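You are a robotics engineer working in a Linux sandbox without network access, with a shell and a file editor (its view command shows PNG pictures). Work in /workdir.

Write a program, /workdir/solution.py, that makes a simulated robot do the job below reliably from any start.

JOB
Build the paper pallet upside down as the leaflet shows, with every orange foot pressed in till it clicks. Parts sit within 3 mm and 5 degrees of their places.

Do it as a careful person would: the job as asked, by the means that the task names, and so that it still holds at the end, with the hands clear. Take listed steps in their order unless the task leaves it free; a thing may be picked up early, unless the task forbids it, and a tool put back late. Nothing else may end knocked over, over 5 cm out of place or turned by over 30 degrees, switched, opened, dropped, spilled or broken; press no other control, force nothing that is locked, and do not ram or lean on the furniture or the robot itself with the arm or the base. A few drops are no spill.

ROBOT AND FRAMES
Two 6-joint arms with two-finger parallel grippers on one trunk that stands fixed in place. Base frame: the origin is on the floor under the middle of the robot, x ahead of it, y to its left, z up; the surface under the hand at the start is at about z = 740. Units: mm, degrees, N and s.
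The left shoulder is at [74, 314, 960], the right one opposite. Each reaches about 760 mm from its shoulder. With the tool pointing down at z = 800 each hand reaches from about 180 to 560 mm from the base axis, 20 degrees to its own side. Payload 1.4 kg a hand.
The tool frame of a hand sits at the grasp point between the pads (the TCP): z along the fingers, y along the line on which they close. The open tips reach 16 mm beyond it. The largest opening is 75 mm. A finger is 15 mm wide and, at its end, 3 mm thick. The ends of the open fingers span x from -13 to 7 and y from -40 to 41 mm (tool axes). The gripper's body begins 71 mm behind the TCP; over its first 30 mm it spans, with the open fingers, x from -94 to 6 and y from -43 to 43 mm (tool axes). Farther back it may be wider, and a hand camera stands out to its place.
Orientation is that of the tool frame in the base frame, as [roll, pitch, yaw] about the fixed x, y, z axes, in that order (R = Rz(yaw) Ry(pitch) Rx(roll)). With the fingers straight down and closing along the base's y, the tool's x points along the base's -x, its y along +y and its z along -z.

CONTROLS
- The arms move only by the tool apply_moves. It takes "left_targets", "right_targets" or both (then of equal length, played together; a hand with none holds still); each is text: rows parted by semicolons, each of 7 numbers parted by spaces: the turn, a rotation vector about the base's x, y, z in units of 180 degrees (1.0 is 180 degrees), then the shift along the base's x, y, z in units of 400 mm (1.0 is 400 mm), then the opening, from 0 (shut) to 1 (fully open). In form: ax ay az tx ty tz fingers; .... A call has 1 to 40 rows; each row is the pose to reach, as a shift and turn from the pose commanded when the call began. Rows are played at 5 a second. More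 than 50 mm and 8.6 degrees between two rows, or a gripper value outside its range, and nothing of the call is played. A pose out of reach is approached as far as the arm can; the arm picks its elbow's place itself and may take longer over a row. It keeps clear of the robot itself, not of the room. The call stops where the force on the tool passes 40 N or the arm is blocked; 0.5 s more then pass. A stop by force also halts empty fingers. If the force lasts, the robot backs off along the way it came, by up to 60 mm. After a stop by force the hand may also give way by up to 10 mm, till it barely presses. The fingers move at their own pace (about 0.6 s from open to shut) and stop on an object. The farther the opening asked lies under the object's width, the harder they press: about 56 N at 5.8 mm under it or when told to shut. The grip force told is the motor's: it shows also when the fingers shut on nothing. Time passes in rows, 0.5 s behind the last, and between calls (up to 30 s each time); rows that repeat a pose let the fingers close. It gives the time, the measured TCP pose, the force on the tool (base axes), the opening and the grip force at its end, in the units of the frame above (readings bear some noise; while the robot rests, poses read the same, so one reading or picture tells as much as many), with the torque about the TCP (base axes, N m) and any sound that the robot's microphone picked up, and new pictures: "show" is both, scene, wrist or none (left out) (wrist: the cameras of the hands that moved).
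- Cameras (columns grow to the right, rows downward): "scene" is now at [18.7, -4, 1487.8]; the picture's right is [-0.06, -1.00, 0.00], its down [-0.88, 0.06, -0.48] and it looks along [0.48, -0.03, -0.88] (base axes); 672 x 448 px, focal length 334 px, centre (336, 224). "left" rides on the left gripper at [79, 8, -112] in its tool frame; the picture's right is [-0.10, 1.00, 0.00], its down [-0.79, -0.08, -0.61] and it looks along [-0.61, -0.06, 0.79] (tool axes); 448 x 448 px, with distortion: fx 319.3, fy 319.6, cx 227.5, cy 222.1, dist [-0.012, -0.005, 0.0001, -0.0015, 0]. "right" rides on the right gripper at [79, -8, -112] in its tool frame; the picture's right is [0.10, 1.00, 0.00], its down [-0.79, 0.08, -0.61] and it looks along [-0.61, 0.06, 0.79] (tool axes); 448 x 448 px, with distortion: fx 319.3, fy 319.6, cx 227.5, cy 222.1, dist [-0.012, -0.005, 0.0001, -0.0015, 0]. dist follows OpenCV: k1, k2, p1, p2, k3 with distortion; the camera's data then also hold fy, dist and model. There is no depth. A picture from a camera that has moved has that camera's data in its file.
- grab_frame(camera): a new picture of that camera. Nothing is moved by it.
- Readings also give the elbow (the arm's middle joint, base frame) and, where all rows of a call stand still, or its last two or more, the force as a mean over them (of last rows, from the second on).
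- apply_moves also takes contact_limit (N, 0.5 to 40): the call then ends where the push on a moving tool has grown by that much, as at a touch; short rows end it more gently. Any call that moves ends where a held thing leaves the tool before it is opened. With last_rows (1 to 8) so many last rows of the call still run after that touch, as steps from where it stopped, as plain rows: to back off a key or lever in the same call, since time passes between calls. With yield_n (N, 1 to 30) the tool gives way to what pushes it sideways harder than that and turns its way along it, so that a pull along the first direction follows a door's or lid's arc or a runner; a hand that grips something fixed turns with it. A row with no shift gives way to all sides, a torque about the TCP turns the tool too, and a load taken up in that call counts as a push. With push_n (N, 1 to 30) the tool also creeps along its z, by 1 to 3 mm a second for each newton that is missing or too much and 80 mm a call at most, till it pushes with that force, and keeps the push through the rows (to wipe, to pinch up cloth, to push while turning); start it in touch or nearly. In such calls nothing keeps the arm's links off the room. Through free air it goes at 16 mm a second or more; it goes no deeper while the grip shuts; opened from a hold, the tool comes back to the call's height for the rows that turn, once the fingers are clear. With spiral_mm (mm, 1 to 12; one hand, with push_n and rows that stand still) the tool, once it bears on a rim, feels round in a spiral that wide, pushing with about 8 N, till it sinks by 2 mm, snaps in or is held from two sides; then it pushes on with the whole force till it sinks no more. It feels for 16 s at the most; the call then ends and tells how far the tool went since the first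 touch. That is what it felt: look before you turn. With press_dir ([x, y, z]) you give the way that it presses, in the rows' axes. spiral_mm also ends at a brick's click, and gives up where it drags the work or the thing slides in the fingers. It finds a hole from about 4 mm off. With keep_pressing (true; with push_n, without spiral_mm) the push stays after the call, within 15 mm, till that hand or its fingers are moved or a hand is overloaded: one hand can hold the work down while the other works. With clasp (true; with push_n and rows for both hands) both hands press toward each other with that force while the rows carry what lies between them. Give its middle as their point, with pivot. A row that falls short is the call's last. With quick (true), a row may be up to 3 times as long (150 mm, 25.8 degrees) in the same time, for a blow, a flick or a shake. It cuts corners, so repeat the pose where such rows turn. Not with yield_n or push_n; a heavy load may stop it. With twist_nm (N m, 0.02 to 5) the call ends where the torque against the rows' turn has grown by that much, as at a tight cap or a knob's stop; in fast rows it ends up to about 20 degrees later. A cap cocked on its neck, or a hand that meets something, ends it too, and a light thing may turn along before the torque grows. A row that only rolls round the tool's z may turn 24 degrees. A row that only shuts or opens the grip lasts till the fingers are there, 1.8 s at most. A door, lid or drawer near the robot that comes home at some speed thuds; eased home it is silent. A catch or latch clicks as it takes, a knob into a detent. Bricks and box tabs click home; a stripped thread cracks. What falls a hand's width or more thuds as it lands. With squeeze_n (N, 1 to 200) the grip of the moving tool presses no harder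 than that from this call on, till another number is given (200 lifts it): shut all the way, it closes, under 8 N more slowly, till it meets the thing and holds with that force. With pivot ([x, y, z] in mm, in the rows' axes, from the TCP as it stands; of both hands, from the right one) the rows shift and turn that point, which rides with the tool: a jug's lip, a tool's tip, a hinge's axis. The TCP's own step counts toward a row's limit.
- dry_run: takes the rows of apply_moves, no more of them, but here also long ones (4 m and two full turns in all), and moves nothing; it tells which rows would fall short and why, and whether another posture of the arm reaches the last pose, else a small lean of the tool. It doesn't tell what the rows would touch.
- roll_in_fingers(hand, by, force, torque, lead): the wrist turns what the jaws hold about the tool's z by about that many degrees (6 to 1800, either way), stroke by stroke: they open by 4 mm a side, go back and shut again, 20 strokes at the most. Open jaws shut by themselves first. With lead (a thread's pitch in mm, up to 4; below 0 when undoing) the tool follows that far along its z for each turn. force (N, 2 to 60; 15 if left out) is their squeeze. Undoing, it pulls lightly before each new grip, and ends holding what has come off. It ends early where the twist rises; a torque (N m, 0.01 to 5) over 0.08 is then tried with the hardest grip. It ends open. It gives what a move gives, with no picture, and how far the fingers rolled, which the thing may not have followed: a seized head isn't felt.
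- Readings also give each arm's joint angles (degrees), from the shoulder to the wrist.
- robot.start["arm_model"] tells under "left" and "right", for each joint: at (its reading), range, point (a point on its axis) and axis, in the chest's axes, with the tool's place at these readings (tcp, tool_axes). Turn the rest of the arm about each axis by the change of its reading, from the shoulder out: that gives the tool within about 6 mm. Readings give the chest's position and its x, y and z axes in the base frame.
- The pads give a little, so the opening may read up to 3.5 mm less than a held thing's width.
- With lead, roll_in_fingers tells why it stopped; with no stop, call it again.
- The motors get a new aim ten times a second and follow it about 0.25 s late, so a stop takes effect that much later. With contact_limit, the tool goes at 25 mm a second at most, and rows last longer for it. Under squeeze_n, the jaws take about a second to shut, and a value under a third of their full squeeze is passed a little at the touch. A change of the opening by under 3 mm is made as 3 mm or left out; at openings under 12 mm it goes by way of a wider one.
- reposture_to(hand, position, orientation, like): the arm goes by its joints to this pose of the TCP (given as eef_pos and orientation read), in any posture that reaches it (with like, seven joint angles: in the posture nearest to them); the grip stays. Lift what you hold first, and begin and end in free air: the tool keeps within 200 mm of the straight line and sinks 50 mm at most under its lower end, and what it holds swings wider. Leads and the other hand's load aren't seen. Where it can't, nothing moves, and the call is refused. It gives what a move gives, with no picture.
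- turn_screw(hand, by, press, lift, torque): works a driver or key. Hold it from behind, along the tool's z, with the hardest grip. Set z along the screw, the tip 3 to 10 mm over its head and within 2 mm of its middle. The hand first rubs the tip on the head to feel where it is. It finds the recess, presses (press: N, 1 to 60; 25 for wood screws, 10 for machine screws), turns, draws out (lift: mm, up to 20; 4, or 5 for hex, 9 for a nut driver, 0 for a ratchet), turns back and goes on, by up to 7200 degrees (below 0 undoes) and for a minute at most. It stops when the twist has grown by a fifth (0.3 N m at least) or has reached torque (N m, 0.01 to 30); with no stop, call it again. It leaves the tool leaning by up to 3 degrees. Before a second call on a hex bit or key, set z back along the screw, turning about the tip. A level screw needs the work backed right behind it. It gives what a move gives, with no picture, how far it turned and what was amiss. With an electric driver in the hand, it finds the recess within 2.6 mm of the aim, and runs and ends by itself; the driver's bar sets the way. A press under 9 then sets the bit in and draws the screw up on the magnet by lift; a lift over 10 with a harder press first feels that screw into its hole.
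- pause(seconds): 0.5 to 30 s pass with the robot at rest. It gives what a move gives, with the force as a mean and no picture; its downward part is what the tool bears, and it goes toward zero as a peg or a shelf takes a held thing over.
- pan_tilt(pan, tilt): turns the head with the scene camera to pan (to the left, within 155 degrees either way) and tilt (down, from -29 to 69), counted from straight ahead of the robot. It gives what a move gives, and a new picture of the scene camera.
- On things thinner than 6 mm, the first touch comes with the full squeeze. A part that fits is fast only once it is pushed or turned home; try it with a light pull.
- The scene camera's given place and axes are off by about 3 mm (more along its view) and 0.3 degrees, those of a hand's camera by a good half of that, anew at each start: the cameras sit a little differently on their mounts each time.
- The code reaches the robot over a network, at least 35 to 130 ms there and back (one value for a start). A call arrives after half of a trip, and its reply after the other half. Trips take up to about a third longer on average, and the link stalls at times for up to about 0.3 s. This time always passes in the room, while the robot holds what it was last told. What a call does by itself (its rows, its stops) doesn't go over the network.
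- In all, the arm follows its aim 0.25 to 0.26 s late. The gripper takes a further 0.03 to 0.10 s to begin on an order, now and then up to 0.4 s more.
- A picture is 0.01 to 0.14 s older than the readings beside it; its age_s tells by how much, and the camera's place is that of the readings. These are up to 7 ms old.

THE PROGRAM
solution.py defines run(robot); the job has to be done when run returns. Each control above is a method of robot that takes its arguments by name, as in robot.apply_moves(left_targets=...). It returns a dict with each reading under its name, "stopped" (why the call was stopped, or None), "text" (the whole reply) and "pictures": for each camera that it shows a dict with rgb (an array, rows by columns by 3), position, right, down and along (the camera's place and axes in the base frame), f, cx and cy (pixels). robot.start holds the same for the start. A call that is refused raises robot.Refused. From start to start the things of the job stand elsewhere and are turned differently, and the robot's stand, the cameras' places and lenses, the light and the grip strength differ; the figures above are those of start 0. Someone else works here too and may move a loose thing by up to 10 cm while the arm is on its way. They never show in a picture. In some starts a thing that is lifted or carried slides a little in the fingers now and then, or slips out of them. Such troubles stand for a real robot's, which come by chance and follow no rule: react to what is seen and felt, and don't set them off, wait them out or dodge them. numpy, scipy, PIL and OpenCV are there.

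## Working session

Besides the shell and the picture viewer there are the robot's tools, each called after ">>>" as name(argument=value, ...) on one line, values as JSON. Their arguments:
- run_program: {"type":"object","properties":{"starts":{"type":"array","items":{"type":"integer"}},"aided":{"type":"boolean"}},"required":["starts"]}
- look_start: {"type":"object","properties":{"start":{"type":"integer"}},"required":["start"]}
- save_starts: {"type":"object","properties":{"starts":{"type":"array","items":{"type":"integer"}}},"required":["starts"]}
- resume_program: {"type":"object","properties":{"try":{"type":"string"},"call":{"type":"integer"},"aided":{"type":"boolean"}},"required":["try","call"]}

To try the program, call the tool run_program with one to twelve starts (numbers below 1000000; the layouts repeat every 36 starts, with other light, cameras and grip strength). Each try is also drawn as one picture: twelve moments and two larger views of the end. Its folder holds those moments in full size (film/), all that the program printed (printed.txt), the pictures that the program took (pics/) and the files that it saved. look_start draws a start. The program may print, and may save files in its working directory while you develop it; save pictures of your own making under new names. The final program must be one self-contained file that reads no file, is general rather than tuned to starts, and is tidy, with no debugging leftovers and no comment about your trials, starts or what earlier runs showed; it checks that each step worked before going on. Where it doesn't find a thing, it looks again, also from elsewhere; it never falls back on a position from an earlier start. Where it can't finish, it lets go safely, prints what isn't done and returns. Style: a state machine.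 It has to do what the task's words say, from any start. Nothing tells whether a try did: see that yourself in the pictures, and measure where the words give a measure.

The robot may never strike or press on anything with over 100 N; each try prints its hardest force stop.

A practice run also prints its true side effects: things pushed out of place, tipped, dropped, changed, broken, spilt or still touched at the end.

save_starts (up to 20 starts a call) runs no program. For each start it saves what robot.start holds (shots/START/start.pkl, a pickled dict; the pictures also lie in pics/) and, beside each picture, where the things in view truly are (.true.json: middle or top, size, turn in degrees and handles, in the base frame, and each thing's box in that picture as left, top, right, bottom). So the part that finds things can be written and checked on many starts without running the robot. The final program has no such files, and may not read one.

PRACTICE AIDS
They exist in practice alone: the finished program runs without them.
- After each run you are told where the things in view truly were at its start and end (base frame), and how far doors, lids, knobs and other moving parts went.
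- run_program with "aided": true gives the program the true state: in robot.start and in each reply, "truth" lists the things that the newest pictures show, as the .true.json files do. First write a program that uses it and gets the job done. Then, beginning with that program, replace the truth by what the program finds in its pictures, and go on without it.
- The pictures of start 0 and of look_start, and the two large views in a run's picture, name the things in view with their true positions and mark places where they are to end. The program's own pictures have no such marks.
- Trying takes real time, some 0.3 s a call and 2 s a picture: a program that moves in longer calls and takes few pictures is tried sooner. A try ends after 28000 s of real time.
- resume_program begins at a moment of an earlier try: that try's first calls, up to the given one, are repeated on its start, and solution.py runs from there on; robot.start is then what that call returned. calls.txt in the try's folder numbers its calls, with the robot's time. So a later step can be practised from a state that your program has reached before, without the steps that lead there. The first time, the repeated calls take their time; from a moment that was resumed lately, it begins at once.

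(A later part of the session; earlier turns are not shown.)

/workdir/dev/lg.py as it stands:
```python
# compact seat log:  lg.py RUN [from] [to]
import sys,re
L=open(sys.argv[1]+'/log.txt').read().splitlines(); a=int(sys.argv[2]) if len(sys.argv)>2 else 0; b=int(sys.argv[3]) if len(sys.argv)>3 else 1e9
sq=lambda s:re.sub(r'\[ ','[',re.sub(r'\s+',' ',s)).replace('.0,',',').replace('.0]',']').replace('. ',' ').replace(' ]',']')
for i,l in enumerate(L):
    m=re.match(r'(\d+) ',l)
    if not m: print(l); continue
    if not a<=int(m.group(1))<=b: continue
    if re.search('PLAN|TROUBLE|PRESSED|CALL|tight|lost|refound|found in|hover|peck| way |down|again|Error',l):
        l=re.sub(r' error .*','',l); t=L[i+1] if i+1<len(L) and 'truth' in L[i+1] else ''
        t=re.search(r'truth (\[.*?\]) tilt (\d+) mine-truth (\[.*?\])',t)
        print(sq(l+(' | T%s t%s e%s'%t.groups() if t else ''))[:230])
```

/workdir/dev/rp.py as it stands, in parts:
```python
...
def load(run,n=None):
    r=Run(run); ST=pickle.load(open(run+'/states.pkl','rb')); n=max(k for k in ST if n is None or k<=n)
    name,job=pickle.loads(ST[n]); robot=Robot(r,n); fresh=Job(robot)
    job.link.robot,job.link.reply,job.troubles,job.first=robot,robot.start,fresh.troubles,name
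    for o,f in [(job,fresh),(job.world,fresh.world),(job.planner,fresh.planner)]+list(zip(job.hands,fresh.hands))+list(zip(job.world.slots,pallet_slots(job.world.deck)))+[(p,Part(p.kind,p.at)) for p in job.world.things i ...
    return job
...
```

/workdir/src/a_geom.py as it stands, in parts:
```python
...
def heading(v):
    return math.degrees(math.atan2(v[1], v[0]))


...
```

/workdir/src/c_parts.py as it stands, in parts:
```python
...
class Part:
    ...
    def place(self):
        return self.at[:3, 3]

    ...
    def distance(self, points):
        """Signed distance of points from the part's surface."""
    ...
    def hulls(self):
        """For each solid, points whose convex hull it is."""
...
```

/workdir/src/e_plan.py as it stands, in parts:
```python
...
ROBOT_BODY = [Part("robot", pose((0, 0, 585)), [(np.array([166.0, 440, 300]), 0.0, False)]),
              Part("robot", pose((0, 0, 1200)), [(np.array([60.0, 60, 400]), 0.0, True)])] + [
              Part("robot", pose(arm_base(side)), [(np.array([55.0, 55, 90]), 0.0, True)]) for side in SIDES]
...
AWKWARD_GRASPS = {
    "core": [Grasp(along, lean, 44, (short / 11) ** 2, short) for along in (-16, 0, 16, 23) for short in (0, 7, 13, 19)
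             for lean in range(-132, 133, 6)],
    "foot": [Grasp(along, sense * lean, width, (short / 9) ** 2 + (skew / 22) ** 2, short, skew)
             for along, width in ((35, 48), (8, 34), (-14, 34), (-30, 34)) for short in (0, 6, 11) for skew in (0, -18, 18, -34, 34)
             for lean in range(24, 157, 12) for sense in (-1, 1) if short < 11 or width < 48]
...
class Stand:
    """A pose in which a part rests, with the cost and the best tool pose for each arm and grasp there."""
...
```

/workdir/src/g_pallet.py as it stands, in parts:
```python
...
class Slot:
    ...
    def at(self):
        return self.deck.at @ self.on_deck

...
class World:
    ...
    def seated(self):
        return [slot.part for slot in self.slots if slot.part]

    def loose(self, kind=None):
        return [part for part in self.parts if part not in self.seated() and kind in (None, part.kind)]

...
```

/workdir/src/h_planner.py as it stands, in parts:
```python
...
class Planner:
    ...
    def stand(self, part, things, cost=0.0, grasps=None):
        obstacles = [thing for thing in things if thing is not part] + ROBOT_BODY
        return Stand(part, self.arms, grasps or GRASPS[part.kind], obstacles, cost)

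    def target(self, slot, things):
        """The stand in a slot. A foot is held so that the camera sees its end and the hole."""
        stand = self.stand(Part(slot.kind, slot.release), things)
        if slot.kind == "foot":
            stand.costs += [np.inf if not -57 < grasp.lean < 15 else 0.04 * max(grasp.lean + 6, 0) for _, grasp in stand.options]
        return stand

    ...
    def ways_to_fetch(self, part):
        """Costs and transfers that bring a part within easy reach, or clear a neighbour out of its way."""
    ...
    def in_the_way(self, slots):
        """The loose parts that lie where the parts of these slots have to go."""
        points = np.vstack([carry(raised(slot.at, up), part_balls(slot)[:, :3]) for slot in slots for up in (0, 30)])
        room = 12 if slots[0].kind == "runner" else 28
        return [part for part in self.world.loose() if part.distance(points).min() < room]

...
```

```bash
cd /workdir && cat > dev/r11.py <<'E'
exec(open('/workdir/dev/rp.py').read())
job=load('runs/030_start80',290); w=job.world; P=job.planner
print(job.first, job.searches, job.mishaps, job.transfers)
for t in w.things: print(t.kind, t.place.round(0), round(heading(t.at[:3,0])), t in w.seated(), t.failures)
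slots=[s for s in w.slots if s.part is None and s.kind=='runner']
for s in slots: print('slot',s.at[:3,3].round(0))
fixed=[t for t in w.things if t not in w.loose()]
print([np.isfinite(P.target(s,fixed).costs).sum() for s in slots])
print('in way',[(p.kind,p.place.round(0)) for p in P.in_the_way(slots)])
for r in w.loose('runner'):
    st=P.stand(r,w.things); print(np.sort(st.costs)[:5]); print('deck gap', min(w.deck.distance(h).min() for h in r.hulls()), r.distance(w.deck.hulls()[0]).min())
    st=Stand(r,P.arms,AWKWARD_GRASPS['runner'],w.things+ROBOT_BODY); print(np.sort(st.costs)[:5])
    print(P.ways_to_fetch(r))
E
python dev/r11.py; python dev/lg.py runs/030_start80 280 300 | cut -c1-200 | tail -30; ls runs/030_start80
```

```text
press 4 2 17
deck [491. -60. 750.] 88 False 0
leaflet [885.  71. 870.] -1 False 0
runner [499. 101. 812.] -3 True 1
core [383. -54. 780.] -54 True 1
core [601. -64. 780.] -108 True 1
core [608.  95. 780.] -35 True 1
core [ 376. -215.  780.] -2 True 1
core [ 596. -224.  780.] -159 True 1
core [388. 104. 780.] -66 True 1
runner [493. -59. 812.] -3 True 1
foot [568. 243. 761.] -115 False 0
foot [459. 397. 761.] -9 False 0
foot [717. 441. 761.] 166 False 0
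foot [724. 186. 761.] 4 False 0
foot [704. 321. 761.] 91 False 0
foot [565. 377. 761.] -73 False 0
runner [ 480. -288.  748.] 177 False 0
slot [ 485. -220.  812.]
[np.int64(62)]
in way []
[inf inf inf inf inf]
deck gap 1.1772754425949188 0.0
[inf inf inf inf inf]
[]
calls.txt
film
film.png
log.txt
notes.pkl
pics
printed.txt
solution.py
states.pkl
```

```bash
cd /workdir && grep -n "PULL\|pulled\|truth\|TROUBLE" runs/030_start80/log.txt | head -20 | cut -c1-200; ls runs/030_start80/film; ls runs/030_start80/pics | head -3
```

```text
28:18 PULL right [ 412.2 -185.7  763.7] [-26.7 -27.4   0. ] 1.7
32:24    pulled 12.268931848754429 [-10.6  -6.3  -3.7] [ 4.6  2.1 -0.2]
33:25    pulled -3.091338371331582 [ 1.8  2.8 -3.6] [ 3.2  3.4 -0.8]
58:46 TROUBLE a core is gone from before the fingers
84:61       truth [391.0, 109.0, 799.0] tilt 12 mine-truth [ 1.8 -1.2 -0.4] my tilt 12.2 deck [498.0, -61.0] -92.0
89:63       truth [389.0, 106.0, 798.0] tilt 12 mine-truth [ 1.9 -1.9 -0.8] my tilt 12.2 deck [498.0, -61.0] -92.0
93:65       truth [394.0, 104.0, 780.0] tilt 1 mine-truth [ 2.9 -2.9 -1.4] my tilt 0.9 deck [498.0, -61.0] -92.0
97:68       truth [394.0, 103.0, 780.0] tilt 0 mine-truth [ 1.2 -0.5 -0.2] my tilt 0.0 deck [498.0, -61.0] -92.0
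121:82       truth [389.0, -49.0, 800.0] tilt 13 mine-truth [ 1.9 -2.  -0.7] my tilt 12.0 deck [498.0, -61.0] -92.0
127:84       truth [385.0, -51.0, 799.0] tilt 12 mine-truth [ 1.5 -3.3 -1.4] my tilt 12.1 deck [498.0, -61.0] -92.0
132:86       truth [389.0, -55.0, 780.0] tilt 1 mine-truth [ 0.8 -1.9 -1.9] my tilt 0.9 deck [497.0, -60.0] -92.0
136:89       truth [388.0, -56.0, 780.0] tilt 0 mine-truth [ 0.2  0.1 -0.3] my tilt 0.0 deck [497.0, -60.0] -92.0
159:103       truth [378.0, -218.0, 799.0] tilt 12 mine-truth [ 1.6  0.5 -0.5] my tilt 11.9 deck [498.0, -60.0] -92.0
163:105       truth [382.0, -216.0, 780.0] tilt 1 mine-truth [ 2.6  1.2 -0.8] my tilt 0.9 deck [498.0, -60.0] -92.0
167:108       truth [383.0, -216.0, 780.0] tilt 0 mine-truth [0.6 0.5 0.1] my tilt 0.0 deck [498.0, -60.0] -92.0
192:122       truth [608.0, 98.0, 798.0] tilt 12 mine-truth [ 2.6 -0.8 -0.8] my tilt 12.9 deck [498.0, -60.0] -92.0
197:124       truth [614.0, 95.0, 780.0] tilt 0 mine-truth [ 3.5 -0.4 -1.4] my tilt 0.1 deck [498.0, -60.0] -92.0
201:127       truth [614.0, 95.0, 780.0] tilt 0 mine-truth [ 0.7 -0.1 -0.2] my tilt 0.0 deck [498.0, -60.0] -92.0
224:141       truth [605.0, -59.0, 804.0] tilt 10 mine-truth [ 3.  -2.1 -0.4] my tilt 11.4 deck [498.0, -60.0] -92.0
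229:143       truth [602.0, -63.0, 798.0] tilt 11 mine-truth [ 2.5 -1.5 -0.9] my tilt 12.1 deck [498.0, -60.0] -92.0
00_0s.png
01_70s.png
02_124s.png
03_230s.png
04_400s.png
05_545s.png
06_551s.png
07_555s.png
08_561s.png
09_567s.png
10_569s.png
11_569s.png
000_left.json
000_left.png
000_right.json
```

View /workdir/runs/030_start80/film.png

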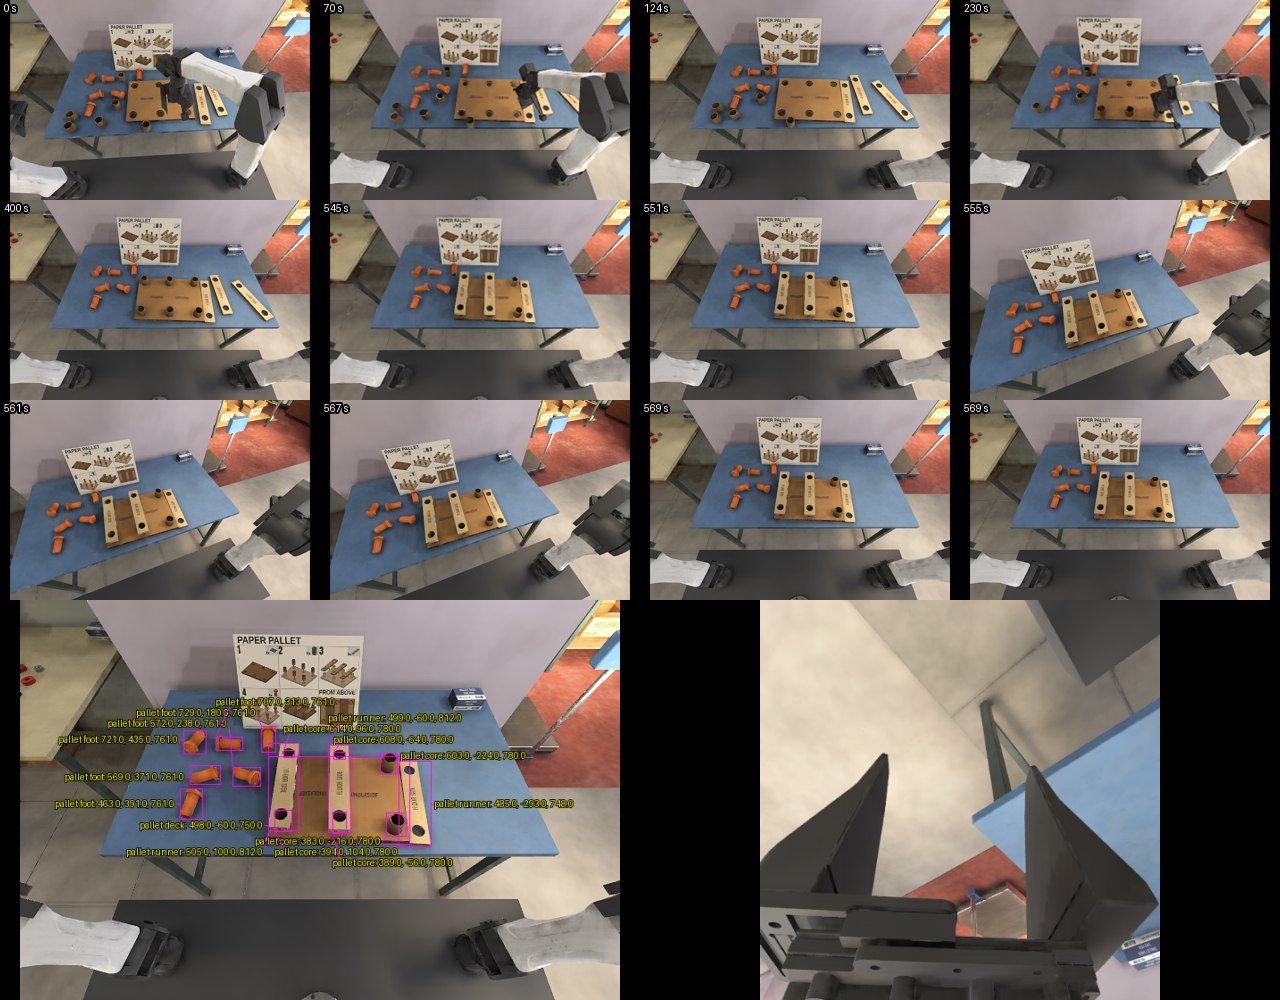

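```bash
cd /workdir && python dev/lg.py runs/030_start90 440 600 | grep -v "look\|hover\|peck\|truth\|==\|room\|deck" | cut -c1-170 | tail -40; cat dev/r10.py; cat dev/ov.py | head -40
```

```text
440 PLAN foot left [726.4 453.4 761] -> [440 300 761.] a35 l36 s6 k-18 2.7
454 down [-0.5 0.4 -1.3 -0 0.4 -0.5] -1.4
458 PLAN foot left [437.6 300.1 761.1] -> [493.2 -16.4 801] a35 l30 s0 k0 4.0
465 again [-0.4 -0.4 0.3]
472 down [1.4 1.4 1.5 -1 -0.2 0.4] 1.2
476 PLAN foot right [503.6 -8.7 801] -> [615.6 -250.3 829] slot a35 l-30 s0 k0 0.7
486 way [0 0 0.] [0 0 0.]
502 PLAN foot left [775.6 208.4 761] -> [770.7 256.1 761] a0 l0 s0 k0 5.5
513 lost foot [775.6 206.8 761] [74.] [0.]
513 PLAN foot left [787.4 280.4 761] -> [785.5 347.5 761] a0 l0 s0 k0 6.4
524 lost foot [787.5 279.2 761] [77.] [0.]
554 again [-1.5 -1.9 -3.4]
557 CALL apply_moves {} {'heard': 'snap'}
559 PRESSED [599 71.9 791] True ['snap']
565 CALL apply_moves {} {'heard': 'snap'}
567 PRESSED [379.3 60.6 791] True ['snap', 'snap']
575 CALL apply_moves {} {'heard': 'snap'}
577 PRESSED [387.5 -99.2 791] True ['snap', 'snap', 'snap']
583 CALL apply_moves {} {'heard': 'snap'}
585 PRESSED [615.4 -247.7 791] True ['snap', 'snap', 'snap', 'snap']
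592 CALL apply_moves {} {'heard': 'snap'}
594 PRESSED [395.7 -259 791] True ['snap', 'snap', 'snap', 'snap', 'snap']
exec(open('/workdir/dev/rp.py').read())
import time
job=load('runs/025_start54',443); t0=time.time()
t=job.planner.next_transfer([s for s in job.world.slots if s.part is None]); g=t.grasp
print(t.part.place,t.part.axis,t.goal[:3,3],g.along,g.lean,g.short,g.skew,g.width,t.cost,time.time()-t0)
r=job.planner.rake(t.part,[x for x in job.world.things if x is not t.part]); print(r and (r.cost,r.goal[:3,3]))
P=job.planner; W=job.world; part=t.part
st=Stand(part,P.arms,AWKWARD_GRASPS['foot'],W.things+ROBOT_BODY)
for o in np.argsort(st.costs)[:6]:
    a,g=st.options[o]; print(a.side,g.along,g.lean,g.short,g.skew,st.costs[o], a.calibration.slack(st.tools[o]))
    others=[x for x in W.things if x is not part]
    p=P.placement(part,a,g,st.tools[o],P.spots_for(part,others),others); print('  ',p and p.cost)
print(P.arms[0].calibration.x[12:18])
# usage: ov.py RUNDIR calls [scale] [raw]  -> dev/a.png with fitted edges
import sys,pickle,cv2,numpy as np,glob
d=sys.argv[1]; N,C=pickle.load(open(d+'/notes.pkl','rb')); sc=float(sys.argv[3]) if len(sys.argv)>3 else .66; raw='raw' in sys.argv
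idx=[]
for t in sys.argv[2].split(','):
    a=t.split('-'); idx+=list(range(int(a[0]),int(a[-1])+1))
ims=[]
files=sorted([f for f in glob.glob(d+'/pics/*.png') if '/000_' not in f],key=lambda f:int(f.split('/')[-1].split('_')[0]))
FILES=dict(zip([k+1 for k,c in enumerate(C) if c[0] in('grab_frame','pan_tilt')],files))
for i in idx:
    for f in [FILES[i]] if i in FILES else []:
        im=cv2.imread(f)
        if 'scene' in f: im=cv2.resize(im[20:330,110:560],(448,448),interpolation=cv2.INTER_CUBIC)
        im=(255*(im/255)**.75).astype(np.uint8); im=cv2.resize(im,None,fx=sc,fy=sc,interpolation=cv2.INTER_AREA if sc<1 else cv2.INTER_CUBIC).copy()
        last={n['tag']:n for n in N if n['n']==i}
        for n in last.values():
            if n['px'] is None or raw or 'scene' in f: continue
            for p,fo,o in zip(n['px'],n['found'],n['off']):
                c=(0,0,255) if not fo else (0,255,255) if abs(o)>1 else (255,255,0) if n['tag']!='look' else (0,255,0)
                cv2.circle(im,tuple(np.round(((p+.5)*sc-.5)*8).astype(int).tolist()),8,c,-1,cv2.LINE_AA,3)
        cv2.putText(im,str(i),(4,im.shape[0]-8),0,.55,(0,255,255),1); ims.append(im)
n=min(len(ims),int(1800/ims[0].shape[1]))
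while len(ims)%n: ims.append(ims[0]*0)
cv2.imwrite('/workdir/dev/a.png',np.vstack([np.hstack(ims[i:i+n]) for i in range(0,len(ims),n)]))
```

View /workdir/runs/030_start90/film.png

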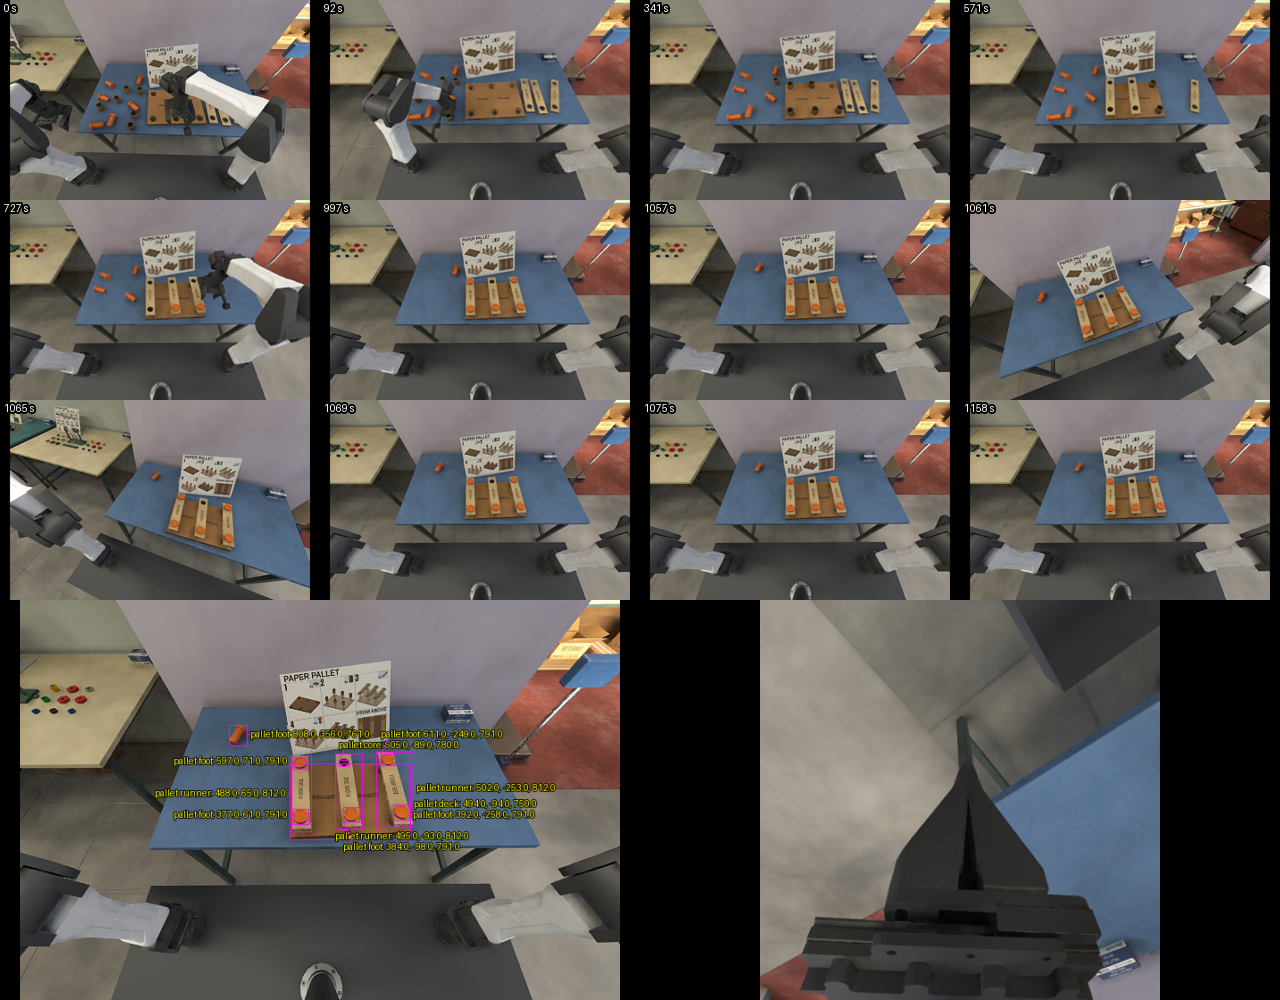

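```bash
cd /workdir && python dev/lg.py runs/030_start90 502 526 | cut -c1-170 | grep -v "==" ; grep -n "found foot" runs/030_start90/log.txt | tail -12 | cut -c1-120; python dev/ov.py runs/030_start90 504-523 0.66 raw
```

```text
502 PLAN foot left [775.6 208.4 761] -> [770.7 256.1 761] a0 l0 s0 k0 5.5
513 lost foot [775.6 206.8 761] [74.] [0.]
513 PLAN foot left [787.4 280.4 761] -> [785.5 347.5 761] a0 l0 s0 k0 6.4
524 lost foot [787.5 279.2 761] [77.] [0.]
4:4 found foot [391.6 345.9 761. ] [ 1.  -0.2  0.1] 0.92
5:4 found foot [353.6 431.8 761. ] [-0.2  1.   0.1] 0.9
6:4 found foot [507.1 212.3 761. ] [0.6 0.8 0.1] 0.9
7:4 found foot [725.8 452.8 761. ] [-0.6 -0.8  0.1] 0.9
8:4 found foot [575.9 454.4 761. ] [0.3 1.  0.1] 0.89
9:4 found foot [776.1 208.4 761. ] [ 1.  -0.2  0.1] 0.92
883:513 found foot [787.4 280.4 761. ] [ 1.  -0.3  0.1] 0.9
896:524 found foot [811.4 359.3 761. ] [ 0.9 -0.4  0.1] 0.9
901:526 found foot [813.  360.5 761. ] [ 0.9 -0.4  0.1] 0.9
907:532 found foot [813.1 360.5 761. ] [ 0.9 -0.4  0.1] 0.9
913:538 found foot [813.2 360.6 761. ] [ 0.9 -0.3  0.1] 0.9
919:544 found foot [812.9 360.6 761. ] [ 0.9 -0.3  0.1] 0.9
```

View /workdir/dev/a.png

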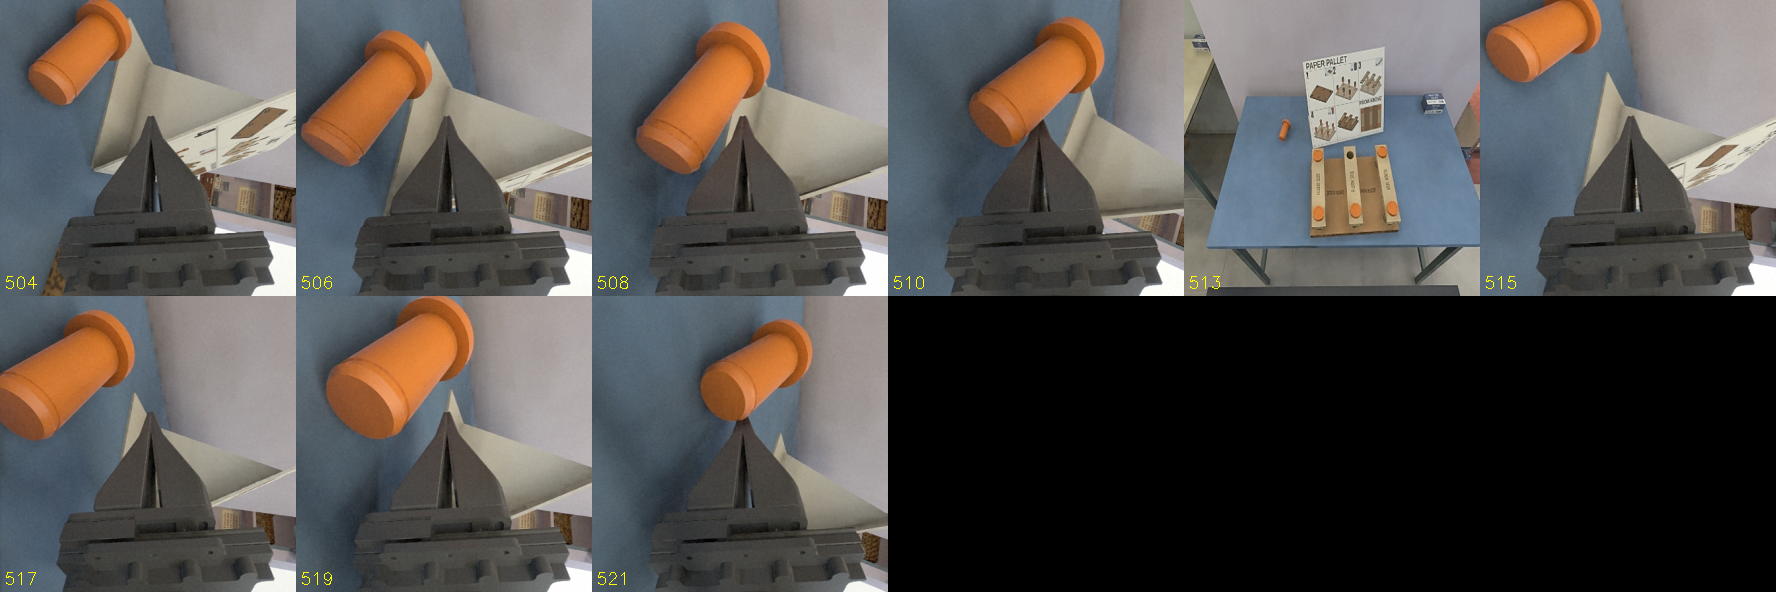

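```bash
cd /workdir && sed -i "s#job=load('runs/025_start54',443)#job=load(sys.argv[1],int(sys.argv[2]))#" dev/r10.py && python dev/r10.py runs/030_start90 502; python dev/r10.py runs/030_start90 513;  python dev/r10.py runs/025_start54 443; cat src/b_arm.py
```

```text
[775.6  208.37 761.  ] [ 0.98 -0.19  0.1 ] [770.7  256.12 761.  ] 0 0 0.0 0.0 0 5.528487946623722 0.9108891487121582
(np.float64(5.528487946623722), array([770.7 , 256.12, 761.  ]))
left -34 -144 14 18 4.721770390685415 4.111901651545793
   1.8137535475951037
right -30 120 11 34 inf -154.38635778390721
   0.9511525055102859
right -30 -132 11 34 inf -321.81042291677124
   0.8463968855091326
right -30 132 11 34 inf -122.70646358017007
   None
right -30 -144 11 34 inf -270.0491286693451
   None
right -30 144 11 34 inf -103.63276410292042
   None
[-17.85  -0.08  -1.22  -0.07  -0.93  -0.  ]
[787.35 280.37 761.  ] [ 0.96 -0.27  0.1 ] [785.52 347.55 761.  ] 0 0 0.0 0.0 0 6.419857484840363 0.9165384769439697
(np.float64(6.419857484840363), array([785.52, 347.55, 761.  ]))
left 35 -24 0 0 inf -509.535462102162
   None
left 35 24 0 0 inf -431.234707776189
   None
left 35 -36 0 0 inf -509.8617339998632
   None
left 35 36 0 0 inf -394.70106007224194
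   0.4682967839072276
left 35 -48 0 0 inf -502.2746106394278
   0.5182097332799946
left 35 48 0 0 inf -353.06241456831265
   0.3626149352827874
[-17.86  -0.09  -1.13  -0.07  -0.93  -0.  ]


# --------------------------------------------------------------------- arm

class Calibration:
    """Kalman filter on how the true tool pose differs from the one that is read.

    State: joint offsets (6), passing joint errors (6), base shift and tilt (6),
    tool shift and turn (6), sag of shoulder, elbow and wrist (3) and more or less backlash (6).
    """

    PASSING = slice(6, 12)
    SPREAD = np.r_[1, 1.5, 2, 2, 2, 3, [0.18] * 6, 6, 6, 3, 0.3, 0.3, 0.01, 2, 2, 2, 0.3, 0.3, 0.01, 1, 1, 0.7,
                   [0.08] * 6]
    BACKLASH = np.array([0.17, 0.07, 0.07, 0.09, 0.09, 0.09])

    def __init__(self, side):
        self.side = side
        self.x = np.zeros(len(self.SPREAD))
        self.P = np.diag(self.SPREAD ** 2)

    @property
    def backlash(self):
        return np.maximum(self.BACKLASH + self.x[27:], 0)

    def _joint_errors(self, q, way, x):
        sag = np.sin(np.radians(np.cumsum(q[1:4]) - [0, FOREARM_BEND, 0]))
        return x[:6] + x[self.PASSING] - (self.BACKLASH + x[27:]) * way + np.r_[0, x[24:27] * sag, 0, 0]

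    def _frames(self, x):
        base = pose(arm_base(self.side))
        return nudged(base, x[12:18]) @ inverse(base), nudged(np.eye(4), x[18:24])

    def tool(self, q, way=0, x=None):
        """True tool pose at the readings q, reached with the joints moving that way."""
        x = self.x if x is None else x
        base, tool = self._frames(x)
        return base @ forward(self.side, q + self._joint_errors(q, way, x)) @ tool

    def nominal(self, T):
        base, tool = self._frames(self.x)
        return inverse(base) @ T @ inverse(tool)

    def slack(self, T):
        """How much farther the arm may stretch at true tool poses; it sways if it is read as far straighter than it is."""
        true, read = (np.hypot(*arm_plane(self.side, at)[2:]) for at in (T, self.nominal(T)))
        return LONGEST_REACH - np.maximum(true, read + np.maximum(np.maximum(read - true, 0) ** 2 / 34 - 1.8, 0))

    def overreach(self, T):
        """The shifts by which true tool poses lie beyond reach."""
        azimuth, _, out, up = arm_plane(self.side, T)
        way = unit(np.stack([out * np.cos(azimuth), out * np.sin(azimuth), up], axis=-1))
        return way * np.maximum(-self.slack(T), 0)[..., None]

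    def joints(self, T):
        """The readings at which the tool truly has the pose T (or a stack of poses), or comes nearest to it."""
        true = backward(self.side, self.nominal(shifted(T, -self.overreach(T))))
        sag = np.sin(np.radians(np.cumsum(true[..., 1:4], axis=-1) - [0, FOREARM_BEND, 0]))
        q = true - self.x[:6] - self.x[self.PASSING]
        q[..., 1:4] -= self.x[24:27] * sag
        return q

    def travelled(self, by):
        keep = np.ones(len(self.x))
        keep[self.PASSING] = np.exp(-np.abs(by).max() / 40 - np.minimum(np.abs(by), 1) * 0.1)
        self.x *= keep
        self.P = self.P * np.outer(keep, keep) + np.diag((1 - keep ** 2) * self.SPREAD ** 2)

    def distrust(self):
        """Allows for a larger error of the joints where the arm stands now."""
        self.P[self.PASSING, self.PASSING] += np.eye(6) * 0.6 ** 2

    def _slope(self, q, way):
        here = self.tool(q, way)
        steps = np.eye(len(self.x)) * 0.01
        return np.array([twist_between(here, self.tool(q, way, self.x + s)) for s in steps]).T / 0.01

    def doubt(self, q, way):
        slope = self._slope(q, way)
        return slope @ self.P @ slope.T

    def learn(self, q, way, seen, doubt_after):
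        """Takes in a tool pose and its covariance that were fitted from the present doubt."""
        slope = self._slope(q, way)
        before = slope @ self.P @ slope.T
        gain = self.P @ slope.T @ np.linalg.inv(before)
        for _ in range(3):
            self.x = self.x + gain @ twist_between(self.tool(q, way), seen)
        self.P = self.P - gain @ (before - doubt_after) @ gain.T


class Mishap(Exception):
    """A step did not go as meant."""


class Link:
    """The robot's controls, with the last readings and all that was heard."""

    def __init__(self, robot):
        self.robot, self.reply, self.sounds, self.arms = robot, robot.start, [], []

    def call(self, name, **arguments):
        reply = getattr(self.robot, name)(**arguments)
        logcall(name, arguments, reply)  #DEV
        if reply.get("heard"):
            self.sounds.append(str(reply["heard"]))
        if "left_eef_pos" in reply:
            self.reply = reply
            for arm in self.arms:
                arm.refresh()
        return reply

    @property
    def clicks(self):
        return sum(sound.count("snap") for sound in self.sounds)

    def view(self, camera):
        return View(self.call("grab_frame", camera=camera)["pictures"][camera])


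class Arm:
    """Moves one arm by true tool poses, leading each joint by what its friction holds back."""

    STIFFNESS = np.array([80.0, 80, 80, 10, 10, 10])

    def __init__(self, link, side):
        self.link, self.side = link, side
        self.calibration = Calibration(side)
        self.q = self._read_joints()
        self.aim, self.aim_known = self.q.copy(), True
        self.way = np.zeros(6)
        self.bias = np.array([0, -0.2, -0.1, -0.1, 0, 0])
        self.drag = np.array([0.45, 1.2, 0.8, 0.8, 0.65, 0.6])
        self.opening, self.failed_poses = 75.0, []
        link.arms.append(self)

    def _read_joints(self):
        return np.delete(np.array(self.link.reply[self.side + "_joint angles"], float), 2)

    def refresh(self):
        """Takes the joints from the pose reading, which is finer than the joint readings."""
        read = self._read_joints()
        fine = backward(self.side, self.read_pose())
        q = np.clip(fine, read - 0.06, read + 0.06) if np.all(np.abs(fine - read) < 1) else read
        self.calibration.travelled(np.where(np.abs(q - self.q) > 0.1, q - self.q, 0))
        self.way = np.clip(self.way + (q - self.q) / 0.2, -1, 1)
        self.q = q

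    def read_pose(self):
        reply = self.link.reply
        turn = Rotation.from_euler("xyz", reply[self.side + "_orientation"], degrees=True)
        return pose(reply[self.side + "_eef_pos"], turn.as_matrix())

    @property
    def tool(self):
        return self.calibration.tool(self.q, self.way)

    @property
    def width(self):
        return self.link.reply[self.side + "_width"]

    @property
    def force(self):
        return np.array(self.link.reply[self.side + "_force"])

    def _rows_between(self, last, aim):
        count = 1
        while True:
            rows = [last + (aim - last) * k / count for k in range(count + 1)]
            poses = [forward(self.side, row) for row in rows]
            steps = np.array([twist_between(a, b) for a, b in zip(poses, poses[1:])])
            excess = max(np.linalg.norm(steps[:, :3], axis=1).max() / 48, np.linalg.norm(steps[:, 3:], axis=1).max() / 8.4,
                         np.abs(aim - last).max() / count / 10)
            if excess <= 1:
                return rows[1:]
            count = max(count + 1, int(count * excess))

    def play(self, aims, **options):
        """Plays joint aims as rows."""
        rows = [row for last, aim in zip([self.aim] + list(aims), aims) for row in self._rows_between(last, aim)]
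        for first in range(0, len(rows), 40):
            batch, origin = rows[first:first + 40], forward(self.side, self.aim)
            steps = [twist_between(origin, forward(self.side, aim)) for aim in batch]
            text = "; ".join(" ".join("%.5f" % v for v in (*s[3:] / 180, *s[:3] / 400, self.opening / 75)) for s in steps)
            reply = self.link.call("apply_moves", **{self.side + "_targets": text}, **options)
            self.aim = batch[-1]
            short = any("out of reach" in key for key in reply)
            if reply["stopped"] or short:
                self.aim, self.aim_known = self.q + self.bias, False
            if reply["stopped"] or short and np.abs(steps).max() > 0.01:
                raise Mishap("the %s arm stopped: %s" % (self.side, reply["stopped"] or "out of reach"))

    def lead(self, q):
        """How far each joint's aim has to run ahead of it; the shoulder rubs harder the more it bears."""
        out = np.linalg.norm(arm_chain(self.side, q)[1][3, :2] - arm_base(self.side)[:2])
        return self.drag * [1, max(out, 230) / 340, 1, 1, 1, 1]

    def follow(self, path, rest=1, free=True):
        """Leads the joints through these angles; in free air it learns from where they come to rest."""
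        play = self.calibration.backlash
        aims, last, way, run = [], self.q - play * self.way, self.way * 0.6, np.zeros(6)
        for q in path:
            moving = np.abs(q - last) > 0.08
            run = np.where(moving, np.where(run * (q - last) > 0, run, 0) + q - last, run)
            way, last = np.where(moving, np.sign(q - last), way), np.where(moving, q, last)
            aims.append(np.clip(last + self.bias + way * (self.lead(q) + play), JOINT_LOW + 0.3, JOINT_HIGH - 0.3))
        self.play(aims + aims[-1:] * rest)
        self.way = np.where(np.abs(run) > 0.35, np.sign(run), self.way)
        if free and self.aim_known:
            miss = np.where(np.abs(way) == 1, np.clip(last + way * play - self.q, -1, 1), 0)
            self.bias += 0.3 * miss
            self.drag = np.clip(self.drag + 0.08 * way * miss, 0.2, 1.8)
        elif free:
            self.aim, self.aim_known = self.q + self.bias + way * self.lead(self.q), True

    def line(self, start, goal, step):
        """Joint angles along the straight way between two tool poses."""
        twist = twist_between(start, goal)
        count = int(max(np.linalg.norm(twist[:3]), 4 * np.linalg.norm(twist[3:])) / step) + 1
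        return list(self.calibration.joints(np.array([nudged(start, twist * k / count) for k in range(1, count + 1)])))

    def glide(self, goal, step=12.0, free=True):
        self.follow(self.line(self.tool, goal, step), free=free)

    def descend(self, goal, height):
        """Comes down to a pose from this height, each time in the same way, so that its miss repeats."""
        top = raised(goal, height)
        rise = self.line(self.tool, raised(self.tool, max(0.0, top[2, 3] - self.tool[2, 3])), 12)
        way_down = self.line(top, goal, 3.5)
        start = self.calibration.joints(top)
        still = np.abs(way_down[-1] - start) < 0.4
        aside = start - 0.8 * still * np.where(way_down[-1] - start < -0.05, -1, 1)
        self.follow(rise + [aside, aside, start] + way_down, free=False)

    def bearing(self, force):
        """The change of the joints' aims that makes the tool bear down, slantwise where that spares the weak wrist."""
        here = forward(self.side, self.q)[:3, 3]
        levers = np.array([forward(self.side, self.q + step)[:3, 3] - here for step in np.eye(6) * 0.01]) / math.radians(0.01)
        down, out = (np.degrees(force * levers @ way / 1000 / self.STIFFNESS)
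                     for way in (-UP, unit((here - arm_base(self.side)) * [1, 1, 0])))
        change = down + out * np.clip((np.clip(down[3], -5, 5) - down[3]) / out[3], -0.3, 0.3)
        return np.r_[change[:3], np.clip(change[3:], -6, 6)]

    def grip(self, opening, rows=4, **options):
        self.opening = opening
        self.play([self.aim] * rows, **options)Traceback (most recent call last):
  File "/workdir/dev/r10.py", line 4, in <module>
    t=job.planner.next_transfer([s for s in job.world.slots if s.part is None]); g=t.grasp
  File "/workdir/src/h_planner.py", line 212, in next_transfer
    slots = [slot for slot in slots if np.isfinite(self.target(slot, fixed).costs).any()]
                                                   ~~~~~~~~~~~^^^^^^^^^^^^^
  File "/workdir/src/h_planner.py", line 35, in target
    stand = self.stand(Part(slot.kind, slot.release), things)
  File "/workdir/src/h_planner.py", line 31, in stand
    return Stand(part, self.arms, grasps or GRASPS[part.kind], obstacles, cost)
  File "/workdir/src/e_plan.py", line 147, in __init__
    costs[these] = reach_costs(arm, tools[these].reshape(-1, 4, 4), opening, obstacles).reshape(-1, tools.shape[1])
                   ~~~~~~~~~~~^^^^^^^^^^^^^^^^^^^^^^^^^^^^^^^^^^^^^^^^^^^^^^^^^^^^^^^^^
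  File "/workdir/src/e_plan.py", line 127, in reach_costs
    gap = clearance(ways[:3, fit].reshape(-1, 4, 4), hand_balls(arm.side, width), obstacles).reshape(3, -1).min(axis=0)
          ~~~~~~~~~^^^^^^^^^^^^^^^^^^^^^^^^^^^^^^^^^^^^^^^^^^^^^^^^^^^^^^^^^^^^^^^^^^^^^^^^^
  File "/workdir/src/e_plan.py", line 47, in clearance
    gaps[near] = np.minimum(gaps[near], obstacle.distance(points[near]) - radii[near] - obstacle.margin)
                                                                                        ^^^^^^^^^^^^^^^
AttributeError: 'Part' object has no attribute 'margin'
```

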